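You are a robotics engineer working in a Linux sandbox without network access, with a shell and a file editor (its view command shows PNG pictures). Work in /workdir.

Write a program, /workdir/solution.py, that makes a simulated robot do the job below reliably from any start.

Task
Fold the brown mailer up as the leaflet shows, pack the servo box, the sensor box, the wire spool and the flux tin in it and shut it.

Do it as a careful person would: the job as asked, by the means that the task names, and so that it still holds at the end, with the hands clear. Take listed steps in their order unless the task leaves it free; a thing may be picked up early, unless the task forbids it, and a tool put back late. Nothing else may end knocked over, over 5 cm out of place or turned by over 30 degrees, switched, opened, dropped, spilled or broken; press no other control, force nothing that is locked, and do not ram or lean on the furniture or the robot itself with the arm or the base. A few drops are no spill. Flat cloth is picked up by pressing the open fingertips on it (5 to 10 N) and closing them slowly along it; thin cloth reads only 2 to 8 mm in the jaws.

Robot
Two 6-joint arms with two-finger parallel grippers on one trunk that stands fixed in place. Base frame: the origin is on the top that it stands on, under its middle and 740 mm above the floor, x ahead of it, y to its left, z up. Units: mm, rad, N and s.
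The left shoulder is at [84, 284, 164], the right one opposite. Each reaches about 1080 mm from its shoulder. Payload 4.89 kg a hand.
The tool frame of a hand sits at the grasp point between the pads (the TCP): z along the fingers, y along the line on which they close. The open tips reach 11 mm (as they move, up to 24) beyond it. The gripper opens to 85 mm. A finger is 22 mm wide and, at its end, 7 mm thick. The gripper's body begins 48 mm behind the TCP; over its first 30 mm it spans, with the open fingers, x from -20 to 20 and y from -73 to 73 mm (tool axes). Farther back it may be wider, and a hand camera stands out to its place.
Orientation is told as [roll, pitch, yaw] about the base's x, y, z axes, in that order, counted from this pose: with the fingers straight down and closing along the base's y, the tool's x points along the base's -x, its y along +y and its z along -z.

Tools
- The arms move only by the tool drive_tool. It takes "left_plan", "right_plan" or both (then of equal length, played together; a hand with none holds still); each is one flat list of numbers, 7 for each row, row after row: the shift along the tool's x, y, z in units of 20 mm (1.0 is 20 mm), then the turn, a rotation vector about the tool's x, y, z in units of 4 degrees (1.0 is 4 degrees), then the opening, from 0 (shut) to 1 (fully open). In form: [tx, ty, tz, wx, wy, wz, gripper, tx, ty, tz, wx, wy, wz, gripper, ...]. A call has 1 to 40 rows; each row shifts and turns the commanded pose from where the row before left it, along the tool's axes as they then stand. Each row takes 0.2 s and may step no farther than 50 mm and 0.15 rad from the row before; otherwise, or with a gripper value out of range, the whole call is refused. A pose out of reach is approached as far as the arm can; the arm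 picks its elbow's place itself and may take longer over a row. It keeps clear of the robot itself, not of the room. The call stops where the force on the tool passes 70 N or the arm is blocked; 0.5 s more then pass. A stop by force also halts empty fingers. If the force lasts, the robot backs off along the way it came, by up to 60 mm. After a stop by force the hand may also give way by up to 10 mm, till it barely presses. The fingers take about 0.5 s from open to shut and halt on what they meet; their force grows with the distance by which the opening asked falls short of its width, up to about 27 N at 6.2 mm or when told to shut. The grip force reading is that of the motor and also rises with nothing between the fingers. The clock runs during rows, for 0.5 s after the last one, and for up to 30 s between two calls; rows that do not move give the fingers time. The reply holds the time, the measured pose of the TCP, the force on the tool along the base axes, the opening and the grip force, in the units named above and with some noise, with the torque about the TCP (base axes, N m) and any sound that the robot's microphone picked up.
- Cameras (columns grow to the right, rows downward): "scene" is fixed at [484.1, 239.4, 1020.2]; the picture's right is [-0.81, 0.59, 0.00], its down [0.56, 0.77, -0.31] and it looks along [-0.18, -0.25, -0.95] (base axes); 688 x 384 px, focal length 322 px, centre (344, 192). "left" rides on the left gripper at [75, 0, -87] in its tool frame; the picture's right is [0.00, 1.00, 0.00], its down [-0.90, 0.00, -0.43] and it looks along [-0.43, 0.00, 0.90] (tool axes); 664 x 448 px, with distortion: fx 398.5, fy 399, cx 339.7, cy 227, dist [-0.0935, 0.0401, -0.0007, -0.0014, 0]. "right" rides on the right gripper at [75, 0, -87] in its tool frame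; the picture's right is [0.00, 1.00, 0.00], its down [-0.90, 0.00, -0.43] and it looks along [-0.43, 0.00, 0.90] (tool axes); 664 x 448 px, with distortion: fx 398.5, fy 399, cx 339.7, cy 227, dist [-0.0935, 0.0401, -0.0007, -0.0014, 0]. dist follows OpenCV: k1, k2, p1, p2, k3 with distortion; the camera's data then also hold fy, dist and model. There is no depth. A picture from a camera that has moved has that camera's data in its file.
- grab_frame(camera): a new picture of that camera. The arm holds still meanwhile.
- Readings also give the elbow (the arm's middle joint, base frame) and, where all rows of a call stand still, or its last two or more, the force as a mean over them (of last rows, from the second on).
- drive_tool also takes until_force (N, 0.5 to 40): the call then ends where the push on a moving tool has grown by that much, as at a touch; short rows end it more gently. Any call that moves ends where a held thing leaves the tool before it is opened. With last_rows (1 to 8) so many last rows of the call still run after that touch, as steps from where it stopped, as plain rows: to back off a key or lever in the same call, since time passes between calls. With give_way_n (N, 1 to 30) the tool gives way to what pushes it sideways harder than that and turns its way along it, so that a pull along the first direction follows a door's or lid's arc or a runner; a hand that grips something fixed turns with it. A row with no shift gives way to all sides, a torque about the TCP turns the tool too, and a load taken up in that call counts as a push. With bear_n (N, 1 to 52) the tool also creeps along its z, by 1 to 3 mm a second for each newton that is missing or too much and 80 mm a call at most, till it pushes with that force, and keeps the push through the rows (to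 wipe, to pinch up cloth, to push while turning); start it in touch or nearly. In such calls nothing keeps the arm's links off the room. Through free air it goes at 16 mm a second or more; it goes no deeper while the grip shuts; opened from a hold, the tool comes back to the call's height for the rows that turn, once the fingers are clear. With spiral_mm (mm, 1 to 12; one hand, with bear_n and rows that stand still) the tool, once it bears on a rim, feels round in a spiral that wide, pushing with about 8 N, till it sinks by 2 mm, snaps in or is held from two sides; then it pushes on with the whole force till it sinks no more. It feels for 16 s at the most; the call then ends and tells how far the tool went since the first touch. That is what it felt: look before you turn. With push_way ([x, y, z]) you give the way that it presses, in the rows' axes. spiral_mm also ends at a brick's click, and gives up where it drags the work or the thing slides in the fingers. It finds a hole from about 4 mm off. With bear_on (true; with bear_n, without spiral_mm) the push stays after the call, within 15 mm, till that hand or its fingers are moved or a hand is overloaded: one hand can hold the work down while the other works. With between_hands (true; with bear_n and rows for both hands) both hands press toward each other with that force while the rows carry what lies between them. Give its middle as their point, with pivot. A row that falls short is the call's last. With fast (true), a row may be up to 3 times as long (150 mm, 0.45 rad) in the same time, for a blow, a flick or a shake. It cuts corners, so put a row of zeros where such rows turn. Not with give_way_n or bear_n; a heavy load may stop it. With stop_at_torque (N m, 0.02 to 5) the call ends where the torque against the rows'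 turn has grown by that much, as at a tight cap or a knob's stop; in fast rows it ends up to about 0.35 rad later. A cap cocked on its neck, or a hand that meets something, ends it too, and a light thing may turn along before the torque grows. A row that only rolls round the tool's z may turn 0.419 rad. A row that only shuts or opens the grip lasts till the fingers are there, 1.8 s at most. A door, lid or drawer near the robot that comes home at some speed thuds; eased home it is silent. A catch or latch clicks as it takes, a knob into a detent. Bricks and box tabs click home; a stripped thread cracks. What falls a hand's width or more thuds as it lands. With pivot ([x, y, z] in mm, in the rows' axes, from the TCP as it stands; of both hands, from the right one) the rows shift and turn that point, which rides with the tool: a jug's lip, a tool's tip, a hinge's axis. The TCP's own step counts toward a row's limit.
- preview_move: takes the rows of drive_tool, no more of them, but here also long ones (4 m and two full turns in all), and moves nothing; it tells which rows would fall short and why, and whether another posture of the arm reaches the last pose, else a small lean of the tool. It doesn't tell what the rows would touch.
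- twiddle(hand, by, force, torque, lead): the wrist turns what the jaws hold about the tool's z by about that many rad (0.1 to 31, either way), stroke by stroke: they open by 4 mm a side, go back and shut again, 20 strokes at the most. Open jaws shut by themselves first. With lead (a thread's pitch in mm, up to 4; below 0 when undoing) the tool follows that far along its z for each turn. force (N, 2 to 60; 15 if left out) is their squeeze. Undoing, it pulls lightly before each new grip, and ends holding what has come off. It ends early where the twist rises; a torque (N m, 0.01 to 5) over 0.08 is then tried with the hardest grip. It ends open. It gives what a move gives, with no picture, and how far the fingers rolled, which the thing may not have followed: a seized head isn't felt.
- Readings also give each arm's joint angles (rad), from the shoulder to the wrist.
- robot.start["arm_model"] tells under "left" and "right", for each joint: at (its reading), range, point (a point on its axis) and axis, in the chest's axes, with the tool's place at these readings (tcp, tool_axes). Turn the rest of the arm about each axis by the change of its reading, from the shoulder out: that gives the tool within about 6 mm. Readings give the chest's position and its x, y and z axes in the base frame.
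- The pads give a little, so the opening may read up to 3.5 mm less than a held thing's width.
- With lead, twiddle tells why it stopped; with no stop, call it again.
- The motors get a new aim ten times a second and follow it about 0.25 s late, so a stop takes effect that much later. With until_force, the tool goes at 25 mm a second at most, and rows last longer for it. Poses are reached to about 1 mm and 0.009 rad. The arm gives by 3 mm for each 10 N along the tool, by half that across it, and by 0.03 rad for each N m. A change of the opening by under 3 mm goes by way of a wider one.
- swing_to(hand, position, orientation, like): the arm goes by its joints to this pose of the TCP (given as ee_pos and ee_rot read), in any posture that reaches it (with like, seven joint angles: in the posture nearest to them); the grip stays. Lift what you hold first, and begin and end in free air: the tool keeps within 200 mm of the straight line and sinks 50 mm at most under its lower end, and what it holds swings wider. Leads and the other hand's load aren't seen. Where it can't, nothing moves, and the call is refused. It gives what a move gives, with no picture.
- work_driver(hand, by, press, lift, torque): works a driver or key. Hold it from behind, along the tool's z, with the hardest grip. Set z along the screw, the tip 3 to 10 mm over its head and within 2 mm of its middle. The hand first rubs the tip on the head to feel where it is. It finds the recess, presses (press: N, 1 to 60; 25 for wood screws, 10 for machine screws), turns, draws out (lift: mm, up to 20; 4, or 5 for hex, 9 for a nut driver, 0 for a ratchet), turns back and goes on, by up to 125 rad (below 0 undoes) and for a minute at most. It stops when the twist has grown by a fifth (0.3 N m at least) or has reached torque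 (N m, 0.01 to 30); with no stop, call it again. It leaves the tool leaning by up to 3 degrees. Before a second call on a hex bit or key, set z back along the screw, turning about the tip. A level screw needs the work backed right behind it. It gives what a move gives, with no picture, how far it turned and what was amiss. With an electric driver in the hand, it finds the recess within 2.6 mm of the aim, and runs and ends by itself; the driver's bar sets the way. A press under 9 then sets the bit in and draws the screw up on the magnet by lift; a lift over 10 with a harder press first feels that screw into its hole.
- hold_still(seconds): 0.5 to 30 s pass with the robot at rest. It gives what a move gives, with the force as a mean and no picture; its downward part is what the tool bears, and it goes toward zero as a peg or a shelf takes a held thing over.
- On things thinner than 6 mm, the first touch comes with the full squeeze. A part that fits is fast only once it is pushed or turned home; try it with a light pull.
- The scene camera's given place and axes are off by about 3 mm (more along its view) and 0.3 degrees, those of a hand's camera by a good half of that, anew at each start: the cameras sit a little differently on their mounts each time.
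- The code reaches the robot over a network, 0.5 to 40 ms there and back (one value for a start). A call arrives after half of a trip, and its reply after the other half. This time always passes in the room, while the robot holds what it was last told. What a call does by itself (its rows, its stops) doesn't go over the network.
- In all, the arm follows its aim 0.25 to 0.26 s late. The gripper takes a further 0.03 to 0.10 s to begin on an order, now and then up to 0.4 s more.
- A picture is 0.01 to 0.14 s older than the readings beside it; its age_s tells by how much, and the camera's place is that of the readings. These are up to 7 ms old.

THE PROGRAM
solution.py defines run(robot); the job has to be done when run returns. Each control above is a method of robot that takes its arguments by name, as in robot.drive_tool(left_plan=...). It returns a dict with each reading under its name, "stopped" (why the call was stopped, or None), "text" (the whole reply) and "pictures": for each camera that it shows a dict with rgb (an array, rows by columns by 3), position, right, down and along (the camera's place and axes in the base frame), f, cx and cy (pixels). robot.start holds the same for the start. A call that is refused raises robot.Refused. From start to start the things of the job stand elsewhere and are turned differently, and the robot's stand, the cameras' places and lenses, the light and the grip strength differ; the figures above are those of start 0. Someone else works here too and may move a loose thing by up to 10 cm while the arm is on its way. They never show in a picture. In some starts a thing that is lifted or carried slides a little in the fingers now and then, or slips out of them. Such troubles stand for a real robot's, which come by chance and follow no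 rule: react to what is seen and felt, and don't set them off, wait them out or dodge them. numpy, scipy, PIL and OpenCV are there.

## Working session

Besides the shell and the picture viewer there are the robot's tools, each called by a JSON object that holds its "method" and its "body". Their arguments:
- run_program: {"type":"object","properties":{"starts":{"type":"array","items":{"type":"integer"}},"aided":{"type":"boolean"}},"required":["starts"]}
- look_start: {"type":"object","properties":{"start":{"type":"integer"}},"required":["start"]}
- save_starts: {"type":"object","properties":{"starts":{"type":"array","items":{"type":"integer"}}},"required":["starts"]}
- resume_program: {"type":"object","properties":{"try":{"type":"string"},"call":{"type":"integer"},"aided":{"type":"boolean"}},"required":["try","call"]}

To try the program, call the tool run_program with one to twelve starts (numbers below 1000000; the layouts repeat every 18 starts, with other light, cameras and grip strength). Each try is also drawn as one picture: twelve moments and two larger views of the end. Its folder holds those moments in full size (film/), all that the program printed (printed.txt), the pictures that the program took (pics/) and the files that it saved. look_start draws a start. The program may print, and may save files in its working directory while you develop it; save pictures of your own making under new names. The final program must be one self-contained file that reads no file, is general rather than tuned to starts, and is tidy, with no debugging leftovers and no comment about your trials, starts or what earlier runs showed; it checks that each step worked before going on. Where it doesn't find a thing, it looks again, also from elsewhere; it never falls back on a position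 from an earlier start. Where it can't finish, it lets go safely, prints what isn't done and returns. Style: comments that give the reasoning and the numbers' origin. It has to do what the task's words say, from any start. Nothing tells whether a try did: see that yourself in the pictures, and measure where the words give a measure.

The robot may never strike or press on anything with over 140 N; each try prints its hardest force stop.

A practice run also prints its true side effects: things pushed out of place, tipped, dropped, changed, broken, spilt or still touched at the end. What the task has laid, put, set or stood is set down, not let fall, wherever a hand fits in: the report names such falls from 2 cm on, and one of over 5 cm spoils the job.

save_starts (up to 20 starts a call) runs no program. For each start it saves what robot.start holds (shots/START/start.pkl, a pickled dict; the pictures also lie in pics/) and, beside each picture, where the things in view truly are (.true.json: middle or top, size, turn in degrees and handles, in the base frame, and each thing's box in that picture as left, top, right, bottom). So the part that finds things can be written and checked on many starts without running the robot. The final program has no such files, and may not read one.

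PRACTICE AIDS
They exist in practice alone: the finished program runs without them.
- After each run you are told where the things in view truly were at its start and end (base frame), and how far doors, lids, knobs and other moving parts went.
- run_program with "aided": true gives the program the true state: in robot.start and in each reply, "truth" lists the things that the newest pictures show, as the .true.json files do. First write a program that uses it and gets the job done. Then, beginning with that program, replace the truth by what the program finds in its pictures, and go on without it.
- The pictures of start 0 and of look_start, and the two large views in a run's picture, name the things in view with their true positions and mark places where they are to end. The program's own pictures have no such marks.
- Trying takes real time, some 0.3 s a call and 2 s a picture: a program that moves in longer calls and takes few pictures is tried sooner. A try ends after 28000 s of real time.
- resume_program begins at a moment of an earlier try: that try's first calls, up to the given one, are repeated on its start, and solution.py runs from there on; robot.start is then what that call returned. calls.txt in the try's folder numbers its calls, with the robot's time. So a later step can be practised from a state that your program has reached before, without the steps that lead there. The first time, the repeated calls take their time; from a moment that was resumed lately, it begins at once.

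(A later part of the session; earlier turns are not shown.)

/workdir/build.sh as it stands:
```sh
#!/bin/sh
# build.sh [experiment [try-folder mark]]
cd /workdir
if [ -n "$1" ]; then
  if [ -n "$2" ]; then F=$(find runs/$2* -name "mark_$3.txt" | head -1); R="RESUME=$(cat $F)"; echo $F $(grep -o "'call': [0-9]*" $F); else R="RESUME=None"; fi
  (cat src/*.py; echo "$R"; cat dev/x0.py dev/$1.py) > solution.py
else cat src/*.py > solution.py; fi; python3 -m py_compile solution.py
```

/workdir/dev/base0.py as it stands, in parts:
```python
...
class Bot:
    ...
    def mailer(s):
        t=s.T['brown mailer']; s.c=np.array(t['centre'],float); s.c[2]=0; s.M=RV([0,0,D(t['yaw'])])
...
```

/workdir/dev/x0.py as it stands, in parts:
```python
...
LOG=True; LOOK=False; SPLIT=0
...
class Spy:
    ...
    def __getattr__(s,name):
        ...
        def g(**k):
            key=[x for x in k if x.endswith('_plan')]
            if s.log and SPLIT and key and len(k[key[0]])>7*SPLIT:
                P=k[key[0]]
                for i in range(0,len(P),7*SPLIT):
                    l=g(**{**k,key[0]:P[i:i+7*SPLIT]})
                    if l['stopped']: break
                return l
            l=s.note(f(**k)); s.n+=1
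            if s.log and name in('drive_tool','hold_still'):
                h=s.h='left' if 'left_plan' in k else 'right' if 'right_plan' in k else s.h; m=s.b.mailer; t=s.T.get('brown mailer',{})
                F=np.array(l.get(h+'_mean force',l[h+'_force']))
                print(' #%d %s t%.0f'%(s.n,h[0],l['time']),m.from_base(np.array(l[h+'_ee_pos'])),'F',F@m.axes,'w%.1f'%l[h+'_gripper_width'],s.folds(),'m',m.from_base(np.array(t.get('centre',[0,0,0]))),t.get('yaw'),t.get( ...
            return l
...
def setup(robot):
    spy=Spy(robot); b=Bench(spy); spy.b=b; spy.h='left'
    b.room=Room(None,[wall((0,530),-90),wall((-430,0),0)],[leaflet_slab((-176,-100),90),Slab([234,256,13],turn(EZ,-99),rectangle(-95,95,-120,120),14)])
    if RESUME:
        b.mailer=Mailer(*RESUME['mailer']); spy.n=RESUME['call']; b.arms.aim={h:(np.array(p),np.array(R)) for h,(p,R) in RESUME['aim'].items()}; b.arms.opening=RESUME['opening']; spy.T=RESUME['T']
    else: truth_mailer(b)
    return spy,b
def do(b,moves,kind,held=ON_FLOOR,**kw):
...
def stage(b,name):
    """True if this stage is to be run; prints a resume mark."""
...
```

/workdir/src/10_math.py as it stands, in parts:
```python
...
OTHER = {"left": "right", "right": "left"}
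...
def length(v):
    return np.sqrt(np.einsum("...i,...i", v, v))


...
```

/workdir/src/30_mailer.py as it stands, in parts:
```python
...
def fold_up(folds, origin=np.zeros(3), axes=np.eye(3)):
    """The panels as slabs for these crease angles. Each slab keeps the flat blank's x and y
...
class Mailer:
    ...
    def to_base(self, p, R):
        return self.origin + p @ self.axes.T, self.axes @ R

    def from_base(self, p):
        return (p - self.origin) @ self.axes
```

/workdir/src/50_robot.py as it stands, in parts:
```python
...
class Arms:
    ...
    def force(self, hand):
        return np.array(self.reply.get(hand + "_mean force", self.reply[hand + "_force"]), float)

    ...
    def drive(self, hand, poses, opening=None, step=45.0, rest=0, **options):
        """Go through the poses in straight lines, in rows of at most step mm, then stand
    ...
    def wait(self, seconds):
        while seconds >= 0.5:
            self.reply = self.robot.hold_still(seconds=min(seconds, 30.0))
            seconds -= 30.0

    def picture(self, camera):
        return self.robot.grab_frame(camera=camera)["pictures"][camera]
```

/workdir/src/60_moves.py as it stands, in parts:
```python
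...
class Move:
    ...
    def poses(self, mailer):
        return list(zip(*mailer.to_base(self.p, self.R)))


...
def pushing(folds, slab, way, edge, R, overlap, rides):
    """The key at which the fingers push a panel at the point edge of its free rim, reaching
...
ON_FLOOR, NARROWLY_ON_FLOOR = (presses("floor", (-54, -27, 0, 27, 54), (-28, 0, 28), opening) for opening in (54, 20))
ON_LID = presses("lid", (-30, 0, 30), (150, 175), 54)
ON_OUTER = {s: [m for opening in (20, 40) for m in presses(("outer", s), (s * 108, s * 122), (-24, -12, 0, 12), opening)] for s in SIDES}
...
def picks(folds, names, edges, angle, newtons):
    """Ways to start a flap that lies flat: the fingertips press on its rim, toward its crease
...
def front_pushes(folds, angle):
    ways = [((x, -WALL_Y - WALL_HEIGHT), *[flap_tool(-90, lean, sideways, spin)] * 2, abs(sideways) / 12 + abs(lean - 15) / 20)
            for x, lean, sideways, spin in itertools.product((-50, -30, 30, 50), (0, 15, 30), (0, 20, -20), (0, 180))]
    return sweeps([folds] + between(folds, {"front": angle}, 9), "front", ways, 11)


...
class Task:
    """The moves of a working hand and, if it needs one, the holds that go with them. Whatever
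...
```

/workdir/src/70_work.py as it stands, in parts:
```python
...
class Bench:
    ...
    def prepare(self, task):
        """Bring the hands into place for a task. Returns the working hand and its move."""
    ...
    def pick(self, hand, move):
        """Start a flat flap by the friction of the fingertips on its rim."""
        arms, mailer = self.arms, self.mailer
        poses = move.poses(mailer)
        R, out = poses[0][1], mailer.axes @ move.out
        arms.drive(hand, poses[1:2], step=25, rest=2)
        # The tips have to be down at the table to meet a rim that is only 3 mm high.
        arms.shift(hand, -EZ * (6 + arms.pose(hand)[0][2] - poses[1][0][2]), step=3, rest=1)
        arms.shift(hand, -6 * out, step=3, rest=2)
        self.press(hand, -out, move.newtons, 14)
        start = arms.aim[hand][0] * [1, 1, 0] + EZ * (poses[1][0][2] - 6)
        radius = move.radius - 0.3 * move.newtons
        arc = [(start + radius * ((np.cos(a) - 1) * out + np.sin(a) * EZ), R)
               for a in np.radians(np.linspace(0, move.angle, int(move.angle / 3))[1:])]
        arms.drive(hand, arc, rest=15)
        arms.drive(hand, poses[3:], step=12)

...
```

{"method": "run_program", "body": {"starts": [2,20], "aided": true}}

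```text
start 2: the program crashed; ended at 132 s after 66 calls; force stops 0; side effects: none; picture: runs/021_start2/film.png
truly, at the start (base frame, mm): brown mailer middle [323.0, -148.0, 2.0], turned 96.0 degrees; servo box middle [182.0, 310.0, 17.0], turned -95.0 degrees; brown mailer inside top [319.0, -149.0, 3.0], turned 96.0 degrees; sensor box middle [282.0, 203.0, 17.0], turned -105.0 degrees; wire spool middle [168.0, 221.0, 17.0], turned -99.0 degrees; flux tin middle [296.0, 292.0, 17.0], turned -79.0 degrees; packing board middle [234.0, 256.0, 4.0], turned -99.0 degrees; brown mailer right front ear middle [395.0, -26.0, 2.0], turned to -0.0 degrees (shut 90.0, open 0.0); brown mailer front wall middle [408.0, -140.0, 2.0], turned to -0.0 degrees (shut 90.0, open 0.0); brown mailer left front ear middle [418.0, -254.0, 2.0], turned to -0.0 degrees (shut 90.0, open 0.0); brown mailer right outer wall middle [311.0, -26.0, 2.0], turned to -0.0 degrees (shut 90.0, open 0.0); brown mailer right wall top middle [308.0, 6.0, 2.0], turned to 0.0 degrees (shut 90.0, open 0.0); brown mailer right inner wall middle [305.0, 38.0, 2.0], turned to 0.0 degrees (shut 90.0, open 0.0); brown mailer left outer wall middle [335.0, -270.0, 2.0], turned to -0.0 degrees (shut 90.0, open 0.0); brown mailer left wall top middle [338.0, -302.0, 2.0], turned to 0.0 degrees (shut 90.0, open 0.0); brown mailer right back ear middle [228.0, -42.0, 2.0], turned to 0.0 degrees (shut 90.0, open 0.0)
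truly, at the end (base frame, mm): brown mailer middle [323.0, -149.0, 2.0], turned 96.0 degrees; servo box middle [182.0, 310.0, 17.0], turned -95.0 degrees; brown mailer inside top [319.0, -150.0, 3.0], turned 96.0 degrees; sensor box middle [282.0, 203.0, 17.0], turned -105.0 degrees; wire spool middle [168.0, 221.0, 17.0], turned -99.0 degrees; flux tin middle [296.0, 292.0, 17.0], turned -79.0 degrees; brown mailer front wall middle [385.0, -142.0, 30.0], turned to 78.3 degrees (shut 90.0, open 0.0); brown mailer right front ear middle [372.0, -28.0, 29.0], turned to 0.0 degrees (shut 90.0, open 0.0); brown mailer left outer wall middle [337.0, -271.0, 2.0], turned to 0.1 degrees (shut 90.0, open 0.0); brown mailer back wall middle [238.0, -159.0, 2.0], turned to 0.0 degrees (shut 90.0, open 0.0); brown mailer left front ear middle [398.0, -256.0, 29.0], turned to 0.0 degrees (shut 90.0, open 0.0); brown mailer left back ear middle [252.0, -273.0, 2.0], turned to 0.2 degrees (shut 90.0, open 0.0); brown mailer left wall top middle [340.0, -303.0, 2.0], turned to -0.0 degrees (shut 90.0, open 0.0); brown mailer left inner wall middle [344.0, -335.0, 2.0], turned to -0.0 degrees (shut 90.0, open 0.0); brown mailer right outer wall middle [310.0, -27.0, 2.0], turned to 0.0 degrees (shut 90.0, open 0.0); brown mailer left lid wing middle [165.0, -270.0, 2.0], turned to 0.4 degrees (shut 90.0, open 0.0)
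truly, parts that move: brown mailer right front ear turns from 90 (shut) to 0 (open) degrees: -0 at the start, -0 to -0 on the way, 0 at the end; brown mailer front wall turns from 90 (shut) to 0 (open) degrees: -0 at the start, -0 to 133.1 on the way, 78.3 at the end; brown mailer left front ear turns from 90 (shut) to 0 (open) degrees: -0 at the start, -0 to -0 on the way, 0 at the end; brown mailer right outer wall turns from 90 (shut) to 0 (open) degrees: -0 at the start, -0 to -0 on the way, 0 at the end; brown mailer right wall top turns from 90 (shut) to 0 (open) degrees: 0 at the start, 0 to 0 on the way, -0 at the end; brown mailer right inner wall turns from 90 (shut) to 0 (open) degrees: 0 at the start, 0 to 0 on the way, 0 at the end; brown mailer left outer wall turns from 90 (shut) to 0 (open) degrees: -0 at the start, -0 to 0.1 on the way, 0.1 at the end; brown mailer left wall top turns from 90 (shut) to 0 (open) degrees: 0 at the start, 0 to 0 on the way, -0 at the end
truth [323.0, -148.0, 2.0] 96.0 
== STAGE front 1
task 30 30 452 0.1s 0.6s (np.float64(-1.8), 'right', array([ 34.9, 266.7,  68.2]), array([-20.8,   0. , -97.8]), (array([-30. , 144.8,  25.2]), array([  0. ,  25.9, -96.6])))
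truth [323.0, -148.0, 2.0] 96.0 
truth [325.0, -150.0, 2.0] 95.0 tuck=2
task 40 40 772 0.2s 0.7s (np.float64(0.0), 'left', array([  55. , -105.9,   68.8]), array([   0.,    0., -100.]), (array([-54.,   0.,  23.]), array([   0.,    0., -100.])))
truth [324.0, -149.0, 2.0] 95.0 tuck?=2
truth [323.0, -150.0, 2.0] 96.0 front=24 tuck?=2
task 72 72 255 0.2s 0.5s (np.float64(-0.2), 'left', array([  50. , -123.7,   33.9]), array([ -0. ,  25.9, -96.6]), (array([-54.,  28.,  23.]), array([   0.,    0., -100.])))
truth [323.0, -150.0, 2.0] 96.0 front=24 tuck?=2
truth [323.0, -150.0, 2.0] 96.0 front=78 tuck?=2
== STAGE back 66
task 36 0 0 0.1s 0.0s None
Traceback (most recent call last):
  File "solution.py", line 998, in run
    do(b,back_pushes(F(),132),'push',SD,dwell=8)
    ~~^^^^^^^^^^^^^^^^^^^^^^^^^^^^^^^^^^^^^^^^^^
  File "solution.py", line 974, in do
    hand,move=b.prepare(task); truth_mailer(b,[hand] if LOOK else []); spy.log=LOG
              ~~~~~~~~~^^^^^^
  File "solution.py", line 868, in prepare
    raise Trouble("the hands cannot get at the mailer")
<run_path>.Trouble: the hands cannot get at the mailer

start 20: the program crashed; ended at 131 s after 60 calls; force stops 0; side effects: none; picture: runs/021_start20/film.png
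truly, at the start (base frame, mm): brown mailer middle [323.0, -148.0, 2.0], turned 96.0 degrees; servo box middle [182.0, 310.0, 17.0], turned -95.0 degrees; brown mailer inside top [319.0, -149.0, 3.0], turned 96.0 degrees; sensor box middle [282.0, 203.0, 17.0], turned -105.0 degrees; wire spool middle [168.0, 221.0, 17.0], turned -99.0 degrees; flux tin middle [296.0, 292.0, 17.0], turned -79.0 degrees; brown mailer front wall middle [408.0, -140.0, 2.0], turned to -0.0 degrees (shut 90.0, open 0.0); brown mailer right front ear middle [395.0, -26.0, 2.0], turned to -0.0 degrees (shut 90.0, open 0.0); brown mailer left front ear middle [418.0, -254.0, 2.0], turned to -0.0 degrees (shut 90.0, open 0.0); brown mailer right outer wall middle [311.0, -26.0, 2.0], turned to -0.0 degrees (shut 90.0, open 0.0); packing board middle [234.0, 256.0, 4.0], turned -99.0 degrees; brown mailer right wall top middle [308.0, 6.0, 2.0], turned to 0.0 degrees (shut 90.0, open 0.0); brown mailer right inner wall middle [305.0, 38.0, 2.0], turned to 0.0 degrees (shut 90.0, open 0.0); brown mailer left outer wall middle [335.0, -270.0, 2.0], turned to -0.0 degrees (shut 90.0, open 0.0); brown mailer left wall top middle [338.0, -302.0, 2.0], turned to 0.0 degrees (shut 90.0, open 0.0); brown mailer back wall middle [238.0, -157.0, 2.0], turned to -0.0 degrees (shut 90.0, open 0.0)
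truly, at the end (base frame, mm): brown mailer middle [323.0, -151.0, 2.0], turned 96.0 degrees; servo box middle [182.0, 310.0, 17.0], turned -95.0 degrees; brown mailer inside top [319.0, -151.0, 3.0], turned 96.0 degrees; sensor box middle [282.0, 203.0, 17.0], turned -105.0 degrees; wire spool middle [168.0, 221.0, 17.0], turned -99.0 degrees; brown mailer front wall middle [385.0, -144.0, 30.0], turned to 77.7 degrees (shut 90.0, open 0.0); brown mailer right front ear middle [372.0, -30.0, 29.0], turned to 0.1 degrees (shut 90.0, open 0.0); brown mailer left outer wall middle [336.0, -273.0, 2.0], turned to 0.0 degrees (shut 90.0, open 0.0); brown mailer left front ear middle [397.0, -258.0, 29.0], turned to 0.0 degrees (shut 90.0, open 0.0); brown mailer back wall middle [237.0, -160.0, 2.0], turned to 0.0 degrees (shut 90.0, open 0.0); brown mailer left back ear middle [252.0, -274.0, 2.0], turned to 0.2 degrees (shut 90.0, open 0.0); brown mailer left wall top middle [340.0, -305.0, 2.0], turned to -0.0 degrees (shut 90.0, open 0.0); brown mailer left inner wall middle [343.0, -336.0, 2.0], turned to -0.0 degrees (shut 90.0, open 0.0); brown mailer right outer wall middle [309.0, -29.0, 2.0], turned to 0.0 degrees (shut 90.0, open 0.0); brown mailer left lid wing middle [165.0, -273.0, 2.0], turned to 0.4 degrees (shut 90.0, open 0.0); brown mailer lid middle [154.0, -170.0, 2.0], turned to -0.0 degrees (shut 90.0, open 0.0)
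truly, parts that move: brown mailer front wall turns from 90 (shut) to 0 (open) degrees: -0 at the start, -0 to 132.1 on the way, 77.7 at the end; brown mailer right front ear turns from 90 (shut) to 0 (open) degrees: -0 at the start, -0 to 0.1 on the way, 0.1 at the end; brown mailer left front ear turns from 90 (shut) to 0 (open) degrees: -0 at the start, -0 to -0 on the way, 0 at the end; brown mailer right outer wall turns from 90 (shut) to 0 (open) degrees: -0 at the start, -0 to -0 on the way, 0 at the end; brown mailer right wall top turns from 90 (shut) to 0 (open) degrees: 0 at the start, 0 to 0 on the way, -0 at the end; brown mailer right inner wall turns from 90 (shut) to 0 (open) degrees: 0 at the start, 0 to 0 on the way, 0 at the end; brown mailer left outer wall turns from 90 (shut) to 0 (open) degrees: -0 at the start, -0 to -0 on the way, 0 at the end; brown mailer left wall top turns from 90 (shut) to 0 (open) degrees: 0 at the start, 0 to 0 on the way, -0 at the end
truth [323.0, -148.0, 2.0] 96.0 
== STAGE front 1
task 30 30 452 0.2s 0.6s (np.float64(-1.8), 'right', array([ 34.9, 266.7,  68.2]), array([-20.8,   0. , -97.8]), (array([-30. , 144.8,  25.2]), array([  0. ,  25.9, -96.6])))
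truth [323.0, -148.0, 2.0] 96.0 
truth [323.0, -148.0, 2.0] 96.0 tuck=11
task 40 40 772 0.2s 0.8s (np.float64(0.0), 'left', array([  55. , -105.9,   68.8]), array([   0.,    0., -100.]), (array([-27.,   0.,  23.]), array([   0.,    0., -100.])))
truth [323.0, -151.0, 2.0] 96.0 tuck?=11
truth [322.0, -151.0, 2.0] 96.0 front=22 tuck?=11
task 72 72 255 0.2s 0.6s (np.float64(-0.2), 'left', array([  50. , -124.6,   32. ]), array([ -0. ,  25.9, -96.6]), (array([-54.,  28.,  23.]), array([   0.,    0., -100.])))
truth [322.0, -151.0, 2.0] 96.0 front=22 tuck?=11
truth [323.0, -151.0, 2.0] 96.0 front=77 tuck?=11
== STAGE back 60
task 36 0 0 0.1s 0.0s None
Traceback (most recent call last):
  File "solution.py", line 998, in run
    do(b,back_pushes(F(),132),'push',SD,dwell=8)
    ~~^^^^^^^^^^^^^^^^^^^^^^^^^^^^^^^^^^^^^^^^^^
  File "solution.py", line 974, in do
    hand,move=b.prepare(task); truth_mailer(b,[hand] if LOOK else []); spy.log=LOG
              ~~~~~~~~~^^^^^^
  File "solution.py", line 868, in prepare
    raise Trouble("the hands cannot get at the mailer")
<run_path>.Trouble: the hands cannot get at the mailer
```

```bash
ls /workdir/runs | tail -3
```

```text
020_start2
021_start2
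021_start20
```

```bash
cd /workdir; ls -la --time-style=full-iso runs/021_start2 runs/021_start20 runs/021_start2/pics runs/021_start20/pics | grep -v json | cut -c30-; head -3 runs/021_start2/calls.txt
```

```text
4096 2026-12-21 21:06:49.565456272 +0000 .
4096 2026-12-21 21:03:08.769456272 +0000 ..
1391 1970-01-01 00:00:00.000000000 +0000 calls.txt
4096 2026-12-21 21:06:49.533456272 +0000 film
5448 1970-01-01 00:00:00.000000000 +0000 film.png
5928 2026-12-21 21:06:38.346773407 +0000 mark_back.txt
3777 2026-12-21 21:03:12.832486228 +0000 mark_front.txt
4096 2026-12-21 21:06:31.575861266 +0000 pics
1569 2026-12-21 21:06:38.589456272 +0000 printed.txt
0771 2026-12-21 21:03:08.779460949 +0000 solution.py



96 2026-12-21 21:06:31.575861266 +0000 .
96 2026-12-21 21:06:49.565456272 +0000 ..
22 1970-01-01 00:00:00.000000000 +0000 000_left.png
16 1970-01-01 00:00:00.000000000 +0000 000_right.png
17 1970-01-01 00:00:00.000000000 +0000 000_scene.png
53 1970-01-01 00:00:00.000000000 +0000 027_right.png
47 1970-01-01 00:00:00.000000000 +0000 060_left.png
02 1970-01-01 00:00:00.000000000 +0000 080_left.png



4096 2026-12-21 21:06:41.873456272 +0000 .
4096 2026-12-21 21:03:08.769456272 +0000 ..
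1262 1970-01-01 00:00:00.000000000 +0000 calls.txt
4096 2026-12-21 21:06:41.841456272 +0000 film
9436 1970-01-01 00:00:00.000000000 +0000 film.png
5943 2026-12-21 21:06:29.005456272 +0000 mark_back.txt
3827 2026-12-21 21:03:12.048081134 +0000 mark_front.txt
4096 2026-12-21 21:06:22.660461194 +0000 pics
1574 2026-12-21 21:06:29.277456272 +0000 printed.txt
0771 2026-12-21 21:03:08.088974128 +0000 solution.py



96 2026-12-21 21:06:22.660461194 +0000 .
96 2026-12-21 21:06:41.873456272 +0000 ..
04 1970-01-01 00:00:00.000000000 +0000 000_left.png
71 1970-01-01 00:00:00.000000000 +0000 000_right.png
31 1970-01-01 00:00:00.000000000 +0000 000_scene.png
39 1970-01-01 00:00:00.000000000 +0000 023_right.png
05 1970-01-01 00:00:00.000000000 +0000 053_left.png
49 1970-01-01 00:00:00.000000000 +0000 074_left.png
1 0.8 s drive_tool
2 8.4 s drive_tool
3 10.1 s drive_tool
```

```bash
cd /workdir; cat > dev/x3.py <<'E'
def run(robot):
    global LOG,SPLIT,LOOK
    spy,b=setup(robot); F=lambda:b.mailer.folds
    SPLIT=3; LOOK=True
    do(b,picks(F(),['tuck'],[(x,277) for x in (-30,0,30)],55,12),'pick',ON_LID)
E
sed -i 's/(-30, 0, 30), (150, 175), 54)/(-30, 0, 30), (180, 200), 54)/' src/60_moves.py
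python3 - <<'E'
s=open('/workdir/dev/x0.py').read()
s=s.replace("'m',m.from_base(np.array(t.get('centre',[0,0,0]))),t.get('yaw'),t.get('tilt'),","'H',np.array(l[OTHER[h]+'_force'])@m.axes,m.from_base(np.array(t.get('centre',[0,0,0])))[:2],t.get('yaw'),t.get('tilt') or '',")
open('/workdir/dev/x0.py','w').write(s)
E
./build.sh x3
```

```text
(no output)
```

{"method": "run_program", "body": {"starts": [2], "aided": true}}

```text
start 2: the program ran to its end; ended at 48 s after 33 calls; force stops 0; side effects: mailer lid is still touched; picture: runs/022_start2/film.png
truly, at the start (base frame, mm): brown mailer middle [323.0, -148.0, 2.0], turned 96.0 degrees; servo box middle [182.0, 310.0, 17.0], turned -95.0 degrees; brown mailer inside top [319.0, -149.0, 3.0], turned 96.0 degrees; sensor box middle [282.0, 203.0, 17.0], turned -105.0 degrees; wire spool middle [168.0, 221.0, 17.0], turned -99.0 degrees; flux tin middle [296.0, 292.0, 17.0], turned -79.0 degrees; packing board middle [234.0, 256.0, 4.0], turned -99.0 degrees; brown mailer right front ear middle [395.0, -26.0, 2.0], turned to -0.0 degrees (shut 90.0, open 0.0); brown mailer front wall middle [408.0, -140.0, 2.0], turned to -0.0 degrees (shut 90.0, open 0.0); brown mailer left front ear middle [418.0, -254.0, 2.0], turned to -0.0 degrees (shut 90.0, open 0.0); brown mailer right outer wall middle [311.0, -26.0, 2.0], turned to -0.0 degrees (shut 90.0, open 0.0); brown mailer right wall top middle [308.0, 6.0, 2.0], turned to 0.0 degrees (shut 90.0, open 0.0); brown mailer right inner wall middle [305.0, 38.0, 2.0], turned to 0.0 degrees (shut 90.0, open 0.0); brown mailer left outer wall middle [335.0, -270.0, 2.0], turned to -0.0 degrees (shut 90.0, open 0.0); brown mailer left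 wall top middle [338.0, -302.0, 2.0], turned to 0.0 degrees (shut 90.0, open 0.0); brown mailer right back ear middle [228.0, -42.0, 2.0], turned to 0.0 degrees (shut 90.0, open 0.0)
truly, at the end (base frame, mm): brown mailer middle [325.0, -150.0, 2.0], turned 95.0 degrees; servo box middle [182.0, 310.0, 17.0], turned -95.0 degrees; brown mailer inside top [321.0, -150.0, 3.0], turned 95.0 degrees; sensor box middle [282.0, 203.0, 17.0], turned -105.0 degrees; wire spool middle [168.0, 221.0, 17.0], turned -99.0 degrees; flux tin middle [296.0, 292.0, 17.0], turned -79.0 degrees; brown mailer lid middle [156.0, -165.0, 1.0], turned to 0.0 degrees (shut 90.0, open 0.0); brown mailer left lid wing middle [164.0, -268.0, 2.0], turned to 0.3 degrees (shut 90.0, open 0.0); brown mailer tuck flap middle [79.0, -172.0, 13.0], turned to 26.3 degrees (shut 90.0, open 0.0); brown mailer back wall middle [239.0, -157.0, 2.0], turned to -0.1 degrees (shut 90.0, open 0.0); brown mailer left back ear middle [251.0, -272.0, 2.0], turned to 0.1 degrees (shut 90.0, open 0.0); brown mailer right lid wing middle [146.0, -62.0, 2.0], turned to 0.2 degrees (shut 90.0, open 0.0); brown mailer right back ear middle [230.0, -43.0, 2.0], turned to 0.1 degrees (shut 90.0, open 0.0); brown mailer left outer wall middle [336.0, -272.0, 2.0], turned to 0.0 degrees (shut 90.0, open 0.0); mailer leaflet middle [-176.0, -100.0, 133.0], turned 89.0 degrees; brown mailer left wall top middle [339.0, -304.0, 2.0], turned to -0.0 degrees (shut 90.0, open 0.0)
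truly, parts that move: brown mailer right front ear turns from 90 (shut) to 0 (open) degrees: -0 at the start, -0 to -0 on the way, -0 at the end; brown mailer front wall turns from 90 (shut) to 0 (open) degrees: -0 at the start, -0 to -0 on the way, -0 at the end; brown mailer left front ear turns from 90 (shut) to 0 (open) degrees: -0 at the start, -0 to -0 on the way, -0 at the end; brown mailer right outer wall turns from 90 (shut) to 0 (open) degrees: -0 at the start, -0 to -0 on the way, -0 at the end; brown mailer right wall top turns from 90 (shut) to 0 (open) degrees: 0 at the start, 0 to 0 on the way, 0 at the end; brown mailer right inner wall turns from 90 (shut) to 0 (open) degrees: 0 at the start, 0 to 0 on the way, 0 at the end; brown mailer left outer wall turns from 90 (shut) to 0 (open) degrees: -0 at the start, -0 to -0 on the way, 0 at the end; brown mailer left wall top turns from 90 (shut) to 0 (open) degrees: 0 at the start, 0 to 0 on the way, -0 at the end
 34.9, 266.7,  68.2]), array([-20.8,   0. , -97.8]), (array([-30. , 170.6,  25.8]), array([  0. ,  46.9, -88.3])))
truth [323.0, -148.0, 2.0] 96.0 
 #9 r t23 [ 35.2 293.8  29.1] F [-0.4 -0.1  0.6] w0.2  H [ 3.2  1.4 31. ] [0. 0.] 96.0   
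 #10 r t24 [ 35.2 293.8  29.3] F [-0.1  0.2  0.3] w0.2  H [ 3.4  1.8 29.5] [0. 0.] 96.0   
 #11 r t25 [ 35.  293.6  24.5] F [ 0.6 -0.4  0. ] w0.2  H [ 3.2  1.8 29.9] [0. 0.] 96.0   
 #12 r t26 [ 35.1 287.9  24.3] F [ 0.7 -0.3  0.5] w0.2  H [ 2.4  2.9 30.8] [0. 0.] 96.0   
 #13 r t27 [ 35.1 287.9  24.3] F [ 0.2 -0.1  0.1] w0.2  H [ 3.5  0.9 30.1] [0. 0.] 96.0   
 #14 r t28 [ 34.9 286.7  25.2] F [0.1 2.  0.2] w0.2  H [ 3.7  0.9 29.9] [0. 0.] 96.0   
 #15 r t30 [ 34.9 286.5  25. ] F [-0.9  7.6  0.6] w0.2  H [ 2.7  1.8 30.3] [0. 0.] 96.0   
 #16 r t31 [ 34.9 286.3  25. ] F [1.1 9.5 0.5] w0.2  H [ 2.9  1.  30. ] [0. 0.] 96.0   
 #17 r t32 [ 34.9 286.2  25. ] F [1.3 9.7 0.4] w0.2  H [ 2.8  1.4 30.6] [0. 0.] 96.0   
 #18 r t33 [ 34.9 286.2  25.2] F [ 1.6 10.8  1. ] w0.2  H [ 3.3  1.3 29.9] [0. 0.] 96.0   
 #19 r t34 [ 34.9 285.2  31.2] F [ 1.7  9.6 -1.4] w0.2 tuck=7 H [ 3.1 -0.3 29.4] [-1.1 -0.9] 95.0   
 #20 r t35 [ 34.7 282.9  39.7] F [ 1.3 11.1 -1.8] w0.2 tuck=16 H [ 1.9 -1.2 29.9] [-1.1 -0.9] 95.0   
 #21 r t36 [ 34.9 279.7  47.2] F [-1.1  9.6  0.1] w0.2 tuck=24 H [ 2.8 -1.7 29.4] [-2.1 -0.8] 95.0   
 #22 r t38 [ 34.6 275.   54.9] F [-0.5 10.4  1.9] w0.2 tuck=34 H [ 2.6 -0.4 29.3] [-2.2 -1.8] 95.0   
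 #23 r t39 [ 34.4 268.8  62.2] F [ 0.3 10.1  6. ] w0.2 tuck=44 H [ 3.1 -1.  29.7] [-2.2 -1.8] 95.0   
 #24 r t40 [ 34.6 264.2  65.9] F [0.4 9.7 6. ] w0.2 tuck=51 H [ 3.7 -2.2 28.7] [-2.2 -1.8] 95.0   
 #25 r t41 [ 34.6 264.2  65.9] F [0.3 9.1 6. ] w0.2 tuck=51 H [ 2.1 -2.1 29.6] [-2.2 -1.8] 95.0   
 #26 r t42 [ 34.6 264.1  65.9] F [-0.   9.   5.9] w0.2 tuck=51 H [ 2.7 -1.5 29.3] [-2.2 -1.8] 95.0   
 #27 r t43 [ 34.6 264.1  66. ] F [0.  8.8 6. ] w0.2 tuck=51 H [ 1.5 -2.5 28. ] [-2.2 -1.8] 95.0   
 #28 r t44 [ 34.6 264.1  66. ] F [-0.2  8.9  6. ] w0.2 tuck=51 H [ 3.1 -2.1 29.3] [-2.2 -1.8] 95.0   
 #29 r t45 [ 34.6 264.   66. ] F [0.1 9.  6.2] w0.2 tuck=51 H [ 3.1 -1.9 29.1] [-2.2 -1.8] 95.0   
 #30 r t46 [ 35.9 294.2  68.9] F [-1.2 -0.6  0.7] w0.2 tuck=26 H [ 2.9 -1.4 28.8] [-2.2 -1.8] 95.0   
 #31 r t48 [ 35.9 295.4  98.6] F [ 0.6 -0.6  0.2] w0.2 tuck=26 H [ 3.6 -1.7 29.6] [-2.2 -1.8] 95.0   
 #32 r t48 [ 34.7 296.6 109.7] F [0.5 0.7 0.1] w0.2 tuck=26 H [ 2.4 -1.4 29.6] [-2.2 -1.8] 95.0   
truth [325.0, -150.0, 2.0] 95.0 tuck=26
```

```bash
cd /workdir; sed -i 's/arms.shift(hand, -EZ \* (6 + arms.pose/arms.shift(hand, -EZ * (6.5 + arms.pose/' src/70_work.py; ./build.sh x2
```

```text
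(no output)
```

{"method": "run_program", "body": {"starts": [2], "aided": true}}

```text
start 2: the program crashed; ended at 472 s after 203 calls; force stops 0; side effects: mailer right inner is still touched; mailer left side is still touched; picture: runs/023_start2/film.png
truly, at the start (base frame, mm): brown mailer middle [323.0, -148.0, 2.0], turned 96.0 degrees; servo box middle [182.0, 310.0, 17.0], turned -95.0 degrees; brown mailer inside top [319.0, -149.0, 3.0], turned 96.0 degrees; sensor box middle [282.0, 203.0, 17.0], turned -105.0 degrees; wire spool middle [168.0, 221.0, 17.0], turned -99.0 degrees; flux tin middle [296.0, 292.0, 17.0], turned -79.0 degrees; packing board middle [234.0, 256.0, 4.0], turned -99.0 degrees; brown mailer right front ear middle [395.0, -26.0, 2.0], turned to -0.0 degrees (shut 90.0, open 0.0); brown mailer front wall middle [408.0, -140.0, 2.0], turned to -0.0 degrees (shut 90.0, open 0.0); brown mailer left front ear middle [418.0, -254.0, 2.0], turned to -0.0 degrees (shut 90.0, open 0.0); brown mailer right outer wall middle [311.0, -26.0, 2.0], turned to -0.0 degrees (shut 90.0, open 0.0); brown mailer right wall top middle [308.0, 6.0, 2.0], turned to 0.0 degrees (shut 90.0, open 0.0); brown mailer right inner wall middle [305.0, 38.0, 2.0], turned to 0.0 degrees (shut 90.0, open 0.0); brown mailer left outer wall middle [335.0, -270.0, 2.0], turned to -0.0 degrees (shut 90.0, open 0.0); brown mailer left wall top middle [338.0, -302.0, 2.0], turned to 0.0 degrees (shut 90.0, open 0.0); brown mailer right back ear middle [228.0, -42.0, 2.0], turned to 0.0 degrees (shut 90.0, open 0.0)
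truly, at the end (base frame, mm): brown mailer middle [324.0, -152.0, 2.0], turned 96.0 degrees; servo box middle [182.0, 310.0, 17.0], turned -95.0 degrees; brown mailer inside top [320.0, -153.0, 3.0], turned 96.0 degrees; sensor box middle [282.0, 203.0, 17.0], turned -105.0 degrees; wire spool middle [168.0, 221.0, 17.0], turned -99.0 degrees; flux tin middle [296.0, 292.0, 17.0], turned -79.0 degrees; brown mailer right wall top middle [315.0, -64.0, 63.0], turned to 12.3 degrees (shut 90.0, open 0.0); brown mailer right inner wall middle [318.0, -92.0, 56.0], turned to 94.0 degrees (shut 90.0, open 0.0); brown mailer left outer wall middle [336.0, -274.0, 1.0], turned to -0.1 degrees (shut 90.0, open 0.0); brown mailer left wall top middle [339.0, -307.0, 1.0], turned to 0.7 degrees (shut 90.0, open 0.0); brown mailer right outer wall middle [315.0, -61.0, 31.0], turned to 93.6 degrees (shut 90.0, open 0.0); brown mailer left back ear middle [295.0, -248.0, 34.0], turned to 84.8 degrees (shut 90.0, open 0.0); brown mailer left front ear middle [374.0, -239.0, 36.0], turned to 87.2 degrees (shut 90.0, open 0.0); brown mailer right back ear middle [273.0, -83.0, 33.0], turned to 128.8 degrees (shut 90.0, open 0.0); brown mailer right front ear middle [357.0, -64.0, 35.0], turned to 100.8 degrees (shut 90.0, open 0.0); brown mailer left inner wall middle [342.0, -336.0, 14.0], turned to 24.5 degrees (shut 90.0, open 0.0)
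truly, parts that move: brown mailer right front ear turns from 90 (shut) to 0 (open) degrees: -0 at the start, -0 to 144.7 on the way, 100.8 at the end; brown mailer front wall turns from 90 (shut) to 0 (open) degrees: -0 at the start, -0 to 132.4 on the way, 71.7 at the end; brown mailer left front ear turns from 90 (shut) to 0 (open) degrees: -0 at the start, -0 to 148 on the way, 87.2 at the end; brown mailer right outer wall turns from 90 (shut) to 0 (open) degrees: -0 at the start, -0.3 to 93.6 on the way, 93.6 at the end; brown mailer right wall top turns from 90 (shut) to 0 (open) degrees: 0 at the start, -0.7 to 31.8 on the way, 12.3 at the end; brown mailer right inner wall turns from 90 (shut) to 0 (open) degrees: 0 at the start, 0 to 104.9 on the way, 94 at the end; brown mailer left outer wall turns from 90 (shut) to 0 (open) degrees: -0 at the start, -0.1 to 0.1 on the way, -0.1 at the end; brown mailer left wall top turns from 90 (shut) to 0 (open) degrees: 0 at the start, 0 to 14.4 on the way, 0.7 at the end
w0.0 front?=73 back?=70 lid?=0 tuck?=25 fe+=99 be+=99 o+=93 t+=31 i+=95 fe-=87 be-=84 t-=0 i-=24 H [-1.9  2.4 28.8] [0. 0.] 96.0   
 #187 l t439 [51.7 -0.7 61.9] F [-2.4 -0.3 10. ] w0.0 front?=73 back?=70 lid?=0 tuck?=25 fe+=89 be+=89 o+=89 t+=28 i+=104 fe-=87 be-=84 t-=0 i-=24 H [-2.5  3.2 29.6] [0. 0.] 96.0   
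 #188 l t442 [130.5   0.3 116.6] F [-0.  -0.1 -0.5] w0.0 front?=73 back?=70 lid?=0 tuck?=25 fe+=85 be+=84 o+=49 t+=17 i+=61 fe-=87 be-=84 t-=0 i-=24 H [-2.7  2.5 29.5] [0. 0.] 96.0   
 #189 l t443 [158.1   2.5 183.3] F [ 0.4 -0.2  0.6] w0.0 front=71 back=70 lid?=0 tuck?=25 fe+?=85 be+?=84 o+?=49 t+=17 i+=61 fe-=87 be-=84 t-=0 i-=24 H [-2.4  2.3 29.4] [0. 0.] 96.0   
truth [323.0, -152.0, 2.0] 96.0 front=71 back?=70 lid?=0 tuck?=25 fe+?=85 be+?=84 o+?=49 t+=17 i+=61 fe-=87 be-=84 t-=0 i-=24
== STAGE pinch1 194
task 16 13 375 0.6s 0.2s (np.float64(-1.8), 'left', array([142.3,   0. , 102.3]), array([   0.,    0., -100.]), (array([-122. ,    0. ,   25.3]), array([   0.,    0., -100.])))
truth [323.0, -153.0, 2.0] 96.0 front=71 back?=70 tuck?=25 fe+?=85 be+?=84 o+?=49 t+=17 i+=61 fe-=87 be-=84 t-=0 i-=24
 #201 l t467 [142.9   4.3 121.9] F [ 0.5 -0.4  0.1] w66.3 front?=71 back?=70 tuck?=25 fe+?=85 be+=84 o+=49 t+=17 i+=61 fe-=87 be-=84 t-=0 i-=24 H [ 2.2  4.4 28.7] [0. 0.] 96.0   
 #202 l t472 [82.9  3.6 67.3] F [-9.2  5.4 16.3] w70.0 front?=71 back?=70 tuck?=25 fe+=96 be+=126 o+=92 t+=16 i+=89 fe-=87 be-=84 t-=0 i-=24 H [ 2.2  4.1 27.3] [0. 0.] 96.0   
 #203 l t472 [75.6  3.7 69.1] F [-19.1   5.7  29.9] w55.3 front?=71 back?=70 tuck?=25 fe+=100 be+=128 o+=93 t+=12 i+=94 fe-=87 be-=84 t-=0 i-=24 H [ 2.9  4.2 28.9] [ 0.9 -1.1] 96.0   
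Traceback (most recent call last):
  File "solution.py", line 1013, in run
    do(b,side_pinches(F(),s),'pinch',H)
    ~~^^^^^^^^^^^^^^^^^^^^^^^^^^^^^^^^^
  File "solution.py", line 975, in do
    getattr(b,kind)(hand,move,**kw); spy.log=False
    ~~~~~~~~~~~~~~~^^^^^^^^^^^^^^^^
  File "solution.py", line 911, in pinch
    self.arms.drive(hand, [pose], opening, step=6)
    ~~~~~~~~~~~~~~~^^^^^^^^^^^^^^^^^^^^^^^^^^^^^^^
  File "solution.py", line 434, in drive
    raise Trouble(f"the {hand} arm did not get through: {stopped or 'it fell short'}")
<run_path>.Trouble: the left arm did not get through: it fell short
```

```bash
cd /workdir; grep -n "^truth\|STAGE" runs/023_start2/printed.txt | awk 'NR%1==0' | cut -c1-150 | tail -32; grep -A12 "STAGE roll1" runs/023_start2/printed.txt | cut -c1-200 | sed 's/front?*=[0-9]* back?*=[0-9]* lid?=0 tuck?=25//; s/fe-=.*H/H/'; grep -A8 "STAGE back" runs/023_start2/printed.txt | cut -c1-200
```

```text
5:truth [326.0, -151.0, 2.0] 95.0 tuck=24
7:truth [324.0, -151.0, 2.0] 95.0 tuck?=24
8:truth [323.0, -151.0, 2.0] 96.0 front=23 tuck?=24
10:truth [323.0, -151.0, 2.0] 96.0 front=23 tuck?=24
11:truth [323.0, -150.0, 2.0] 96.0 front=77 tuck?=24
12:== STAGE back 63
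14:truth [323.0, -151.0, 2.0] 96.0 front=77 tuck=24
21:truth [323.0, -151.0, 2.0] 96.0 front=77 back=76 lid=1 tuck=25 t+=0 i+=0
22:truth [323.0, -151.0, 2.0] 96.0 front=77 back=76 lid=1 tuck=25 t+=0 i+=0
23:== STAGE side1 82
25:truth [323.0, -151.0, 2.0] 96.0 front=77 back=76 lid=1 tuck=25 i+=0
34:truth [323.0, -151.0, 2.0] 96.0 front=77 back=76 lid=1 tuck=25 t+=3 i+=21
35:== STAGE side-1 103
37:truth [323.0, -151.0, 2.0] 96.0 front=77 back=76 lid=1 tuck=25 t+?=3 i+?=21
47:truth [323.0, -151.0, 2.0] 96.0 front=77 back=76 lid=1 tuck=25 t+?=3 i+?=21 i-=24
48:== STAGE ears1 127
50:truth [322.0, -152.0, 2.0] 96.0 front=77 back=75 lid=1 tuck?=25 t+=3 i+=21 i-?=24
56:truth [323.0, -152.0, 2.0] 96.0 front=77 back=73 lid?=1 tuck?=25 be+=86 t+=3 i+=21 i-?=24
58:truth [323.0, -152.0, 2.0] 96.0 front=77 back=73 lid=0 tuck?=25 be+=86 t+=3 i+=21 i-?=24
64:truth [323.0, -152.0, 2.0] 96.0 front=71 back=73 lid=0 tuck?=25 fe+=85 be+=86 t+=3 i+=21 i-?=24
65:truth [323.0, -152.0, 2.0] 96.0 front=71 back=73 lid=0 tuck?=25 fe+=85 be+=86 t+=3 i+=21 i-?=24
66:== STAGE ears-1 153
68:truth [323.0, -152.0, 2.0] 96.0 front=71 back?=73 lid?=0 tuck?=25 fe+=85 be+=86 t+=3 i+=21 i-=24
74:truth [323.0, -152.0, 2.0] 96.0 front?=71 back?=70 lid?=0 tuck?=25 fe+=85 be+=86 t+=3 i+=21 be-=85 i-=24
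76:truth [323.0, -152.0, 2.0] 96.0 front=71 back?=70 lid?=0 tuck?=25 fe+=85 be+=86 t+=3 i+=21 be-?=85 i-=24
82:truth [323.0, -153.0, 2.0] 96.0 front?=73 back?=70 lid?=0 tuck?=25 fe+=85 be+=86 t+=3 i+=21 fe-=87 be-=85 i-=24
83:truth [323.0, -153.0, 2.0] 96.0 front?=73 back?=70 lid?=0 tuck?=25 fe+=85 be+=86 t+=3 i+=21 fe-=87 be-=85 i-=24
84:== STAGE roll1 178
86:truth [323.0, -152.0, 2.0] 96.0 front=73 back=70 lid?=0 tuck?=25 fe+?=85 be+?=86 t+=3 i+=21 fe-=87 be-=85 t-=0 i-=24
92:truth [323.0, -152.0, 2.0] 96.0 front=71 back?=70 lid?=0 tuck?=25 fe+?=85 be+?=84 o+?=49 t+=17 i+=61 fe-=87 be-=84 t-=0 i-=24
93:== STAGE pinch1 194
95:truth [323.0, -153.0, 2.0] 96.0 front=71 back?=70 tuck?=25 fe+?=85 be+?=84 o+?=49 t+=17 i+=61 fe-=87 be-=84 t-=0 i-=24
== STAGE roll1 178
task 32 32 287 0.7s 0.3s (np.float64(-0.9), 'left', array([223.8,   0. ,  27.1]), array([-50. ,   0. , -86.6]), (array([-122. ,    0. ,   25.3]), array([   0.,    0., -100.])))
truth [323.0, -152.0, 2.0] 96.0  fe+?=85 be+?=86 t+=3 i+=21 fe-=87 be-=85 t-=0 i-=24
 #185 l t422 [240.   -0.5  27.5] F [-0.8 -0.2 -0.1] w0.0  fe+?=85 be+?=86 t+=3 i+=21 H [-2.9  2.5 28. ] [0. 0.] 96.0   
 #186 l t430 [50.6 -1.  66.3] F [-3.9 -0.5 16.7] w0.0  fe+=99 be+=99 o+=93 t+=31 i+=95 H [-1.9  2.4 28.8] [0. 0.] 96.0   
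 #187 l t439 [51.7 -0.7 61.9] F [-2.4 -0.3 10. ] w0.0  fe+=89 be+=89 o+=89 t+=28 i+=104 H [-2.5  3.2 29.6] [0. 0.] 96.0   
 #188 l t442 [130.5   0.3 116.6] F [-0.  -0.1 -0.5] w0.0  fe+=85 be+=84 o+=49 t+=17 i+=61 H [-2.7  2.5 29.5] [0. 0.] 96.0   
 #189 l t443 [158.1   2.5 183.3] F [ 0.4 -0.2  0.6] w0.0  fe+?=85 be+?=84 o+?=49 t+=17 i+=61 H [-2.4  2.3 29.4] [0. 0.] 96.0   
truth [323.0, -152.0, 2.0] 96.0  fe+?=85 be+?=84 o+?=49 t+=17 i+=61 fe-=87 be-=84 t-=0 i-=24
== STAGE pinch1 194
task 16 13 375 0.6s 0.2s (np.float64(-1.8), 'left', array([142.3,   0. , 102.3]), array([   0.,    0., -100.]), (array([-122. ,    0. ,   25.3]), array([   0.,    0., -100.])))
truth [323.0, -153.0, 2.0] 96.0 front=71 back?=70 tuck?=25 fe+?=85 be+?=84 o+?=49 t+=17 i+=61 fe-=87 be-=84 t-=0 i-=24
 #201 l t467 [142.9   4.3 121.9] F [ 0.5 -0.4  0.1] w66.3 front?=71 back?=70 tuck?=25 fe+?=85 be+=84 o+=49 t+=17 i+=61 H [ 2.2  4.4 28.7] [0. 0.] 96.0   
== STAGE back 63
task 36 36 38 0.3s 0.6s (np.float64(-3.3), 'right', array([-26.9, 285.9,  24.1]), array([-34.2, -39.7, -85.2]), (array([177.2,   0. ,  25.2]), array([-25.9,   0. , -96.6])))
truth [323.0, -151.0, 2.0] 96.0 front=77 tuck=24
 #71 r t158 [-26.1 301.8  26.2] F [-1.9  4.3 10.4] w0.0 front=77 tuck=24 H [ 6.8  2.4 31.3] [0. 0.] 96.0   
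 #72 r t166 [-29.9 110.4 215.8] F [-0.5  1.6  0.5] w0.0 front=77 lid=12 tuck=32 i+=0 H [ 6.   3.1 30.4] [0. 0.] 96.0   
 #73 r t174 [ -30.2 -104.4  146.2] F [ 0.5 -0.2  0.9] w0.0 front=77 lid=7 tuck=29 t+=0 i+=0 H [ 6.2  2.9 30.9] [0. 0.] 96.0   
 #74 r t182 [ -30.3 -104.3  146.2] F [-0.1 -0.4  1. ] w0.0 front=77 lid=7 tuck=29 t+=0 i+=0 H [ 6.4  3.5 30.7] [0. 0.] 96.0   
 #75 r t187 [-29.7 105.3 227.5] F [0.1 0.7 0.3] w0.0 front?=77 back=76 lid=1 tuck=25 t+=0 i+=0 H [ 6.2  2.3 30.3] [0. 0.] 96.0   
 #76 r t188 [ -4.4 132.3 286.8] F [ 0.5 -0.2 -0.7] w0.0 front=77 back=76 lid=1 tuck=25 t+=0 i+=0 H [ 6.1  2.4 31.3] [0. 0.] 96.0   
```

View /workdir/runs/023_start2/film.png

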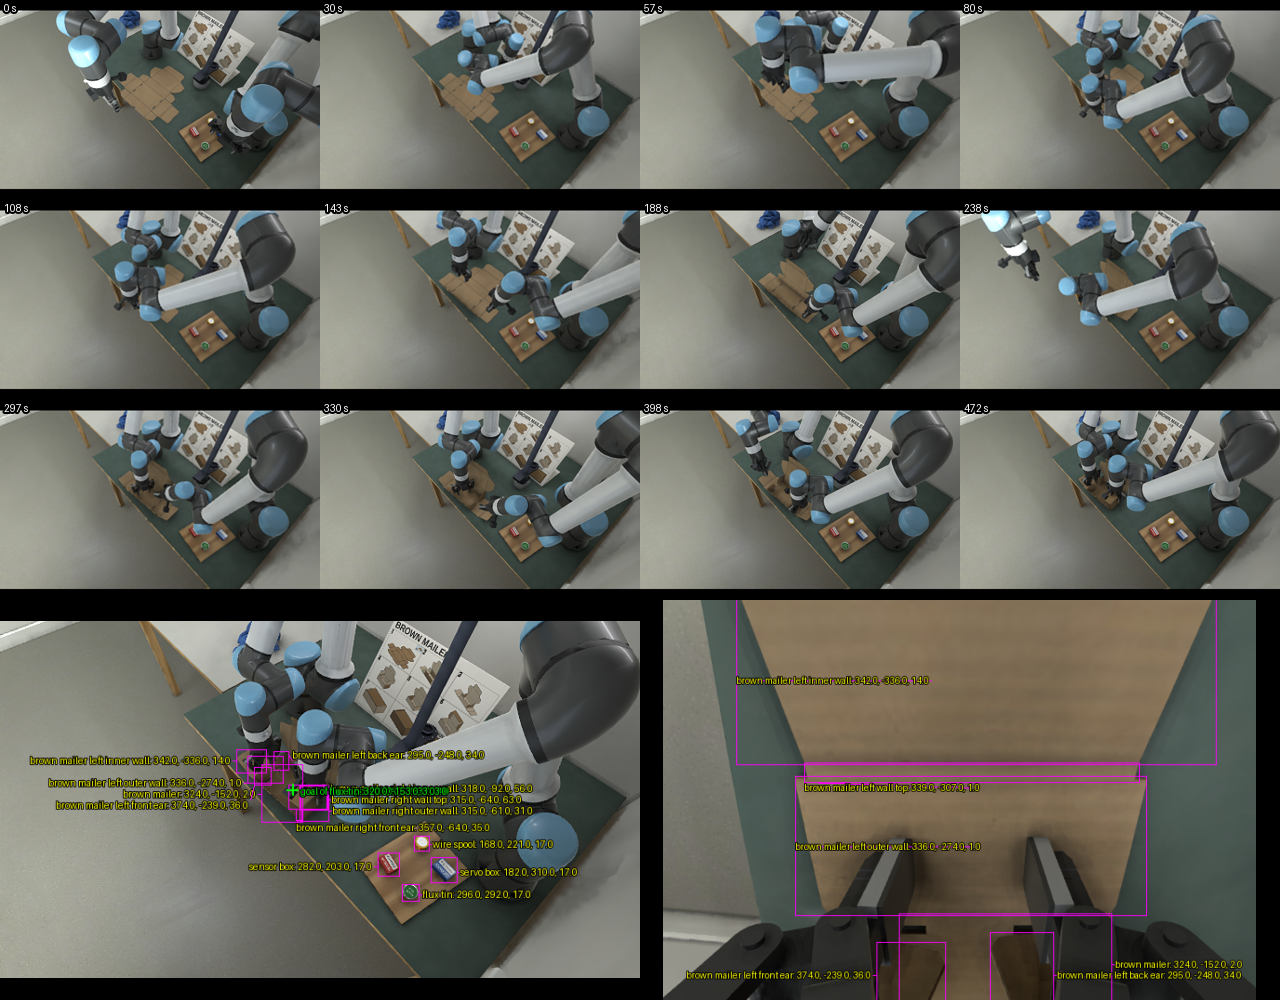

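```bash
cd /workdir
cat > dev/x3.py <<'E'
def run(robot):
    global LOG,SPLIT,LOOK
    spy,b=setup(robot); F=lambda:b.mailer.folds
    LOG=False
    do(b,picks(F(),['front'],[(x,-114.5) for x in (-55,-32,32,55)],50,13),'pick')
    stage(b,'over')
    task=Task(front_pushes(F(),156),ON_FLOOR); hand,move=b.prepare(task)
    print(move.p[2],move.R[2][:,2],b.holding[1].p[3])
    b.arms.picture(OTHER[hand]); b.arms.picture('scene')
    R=move.R[2]; x=move.p[2][0]
    def go(a,rest=2):
        f={**F(),'front':a}; k=pushing(f,fold_up(f)['front'],(0,-1),(x,-114.5),R,11,True)
        b.arms.drive(hand,[b.mailer.to_base(k[0],R)],step=6,rest=rest)
    P=move.poses(b.mailer); b.arms.drive(hand,P[1:3],step=20)
    for a in range(35,125,12): go(a,0)
    b.arms.picture(hand); spy.log=True
    for a in (130,136,140,143,146,149,152,155):
        print(a,end=''); go(a)
        if length(b.arms.force(hand))>25: break
    b.arms.wait(10)
    for a in (140,125,110,100,92,86,80,70): print(a,end=''); go(a)
    b.arms.picture(hand); b.arms.wait(5)
E
./build.sh x3
```

```text
(no output)
```

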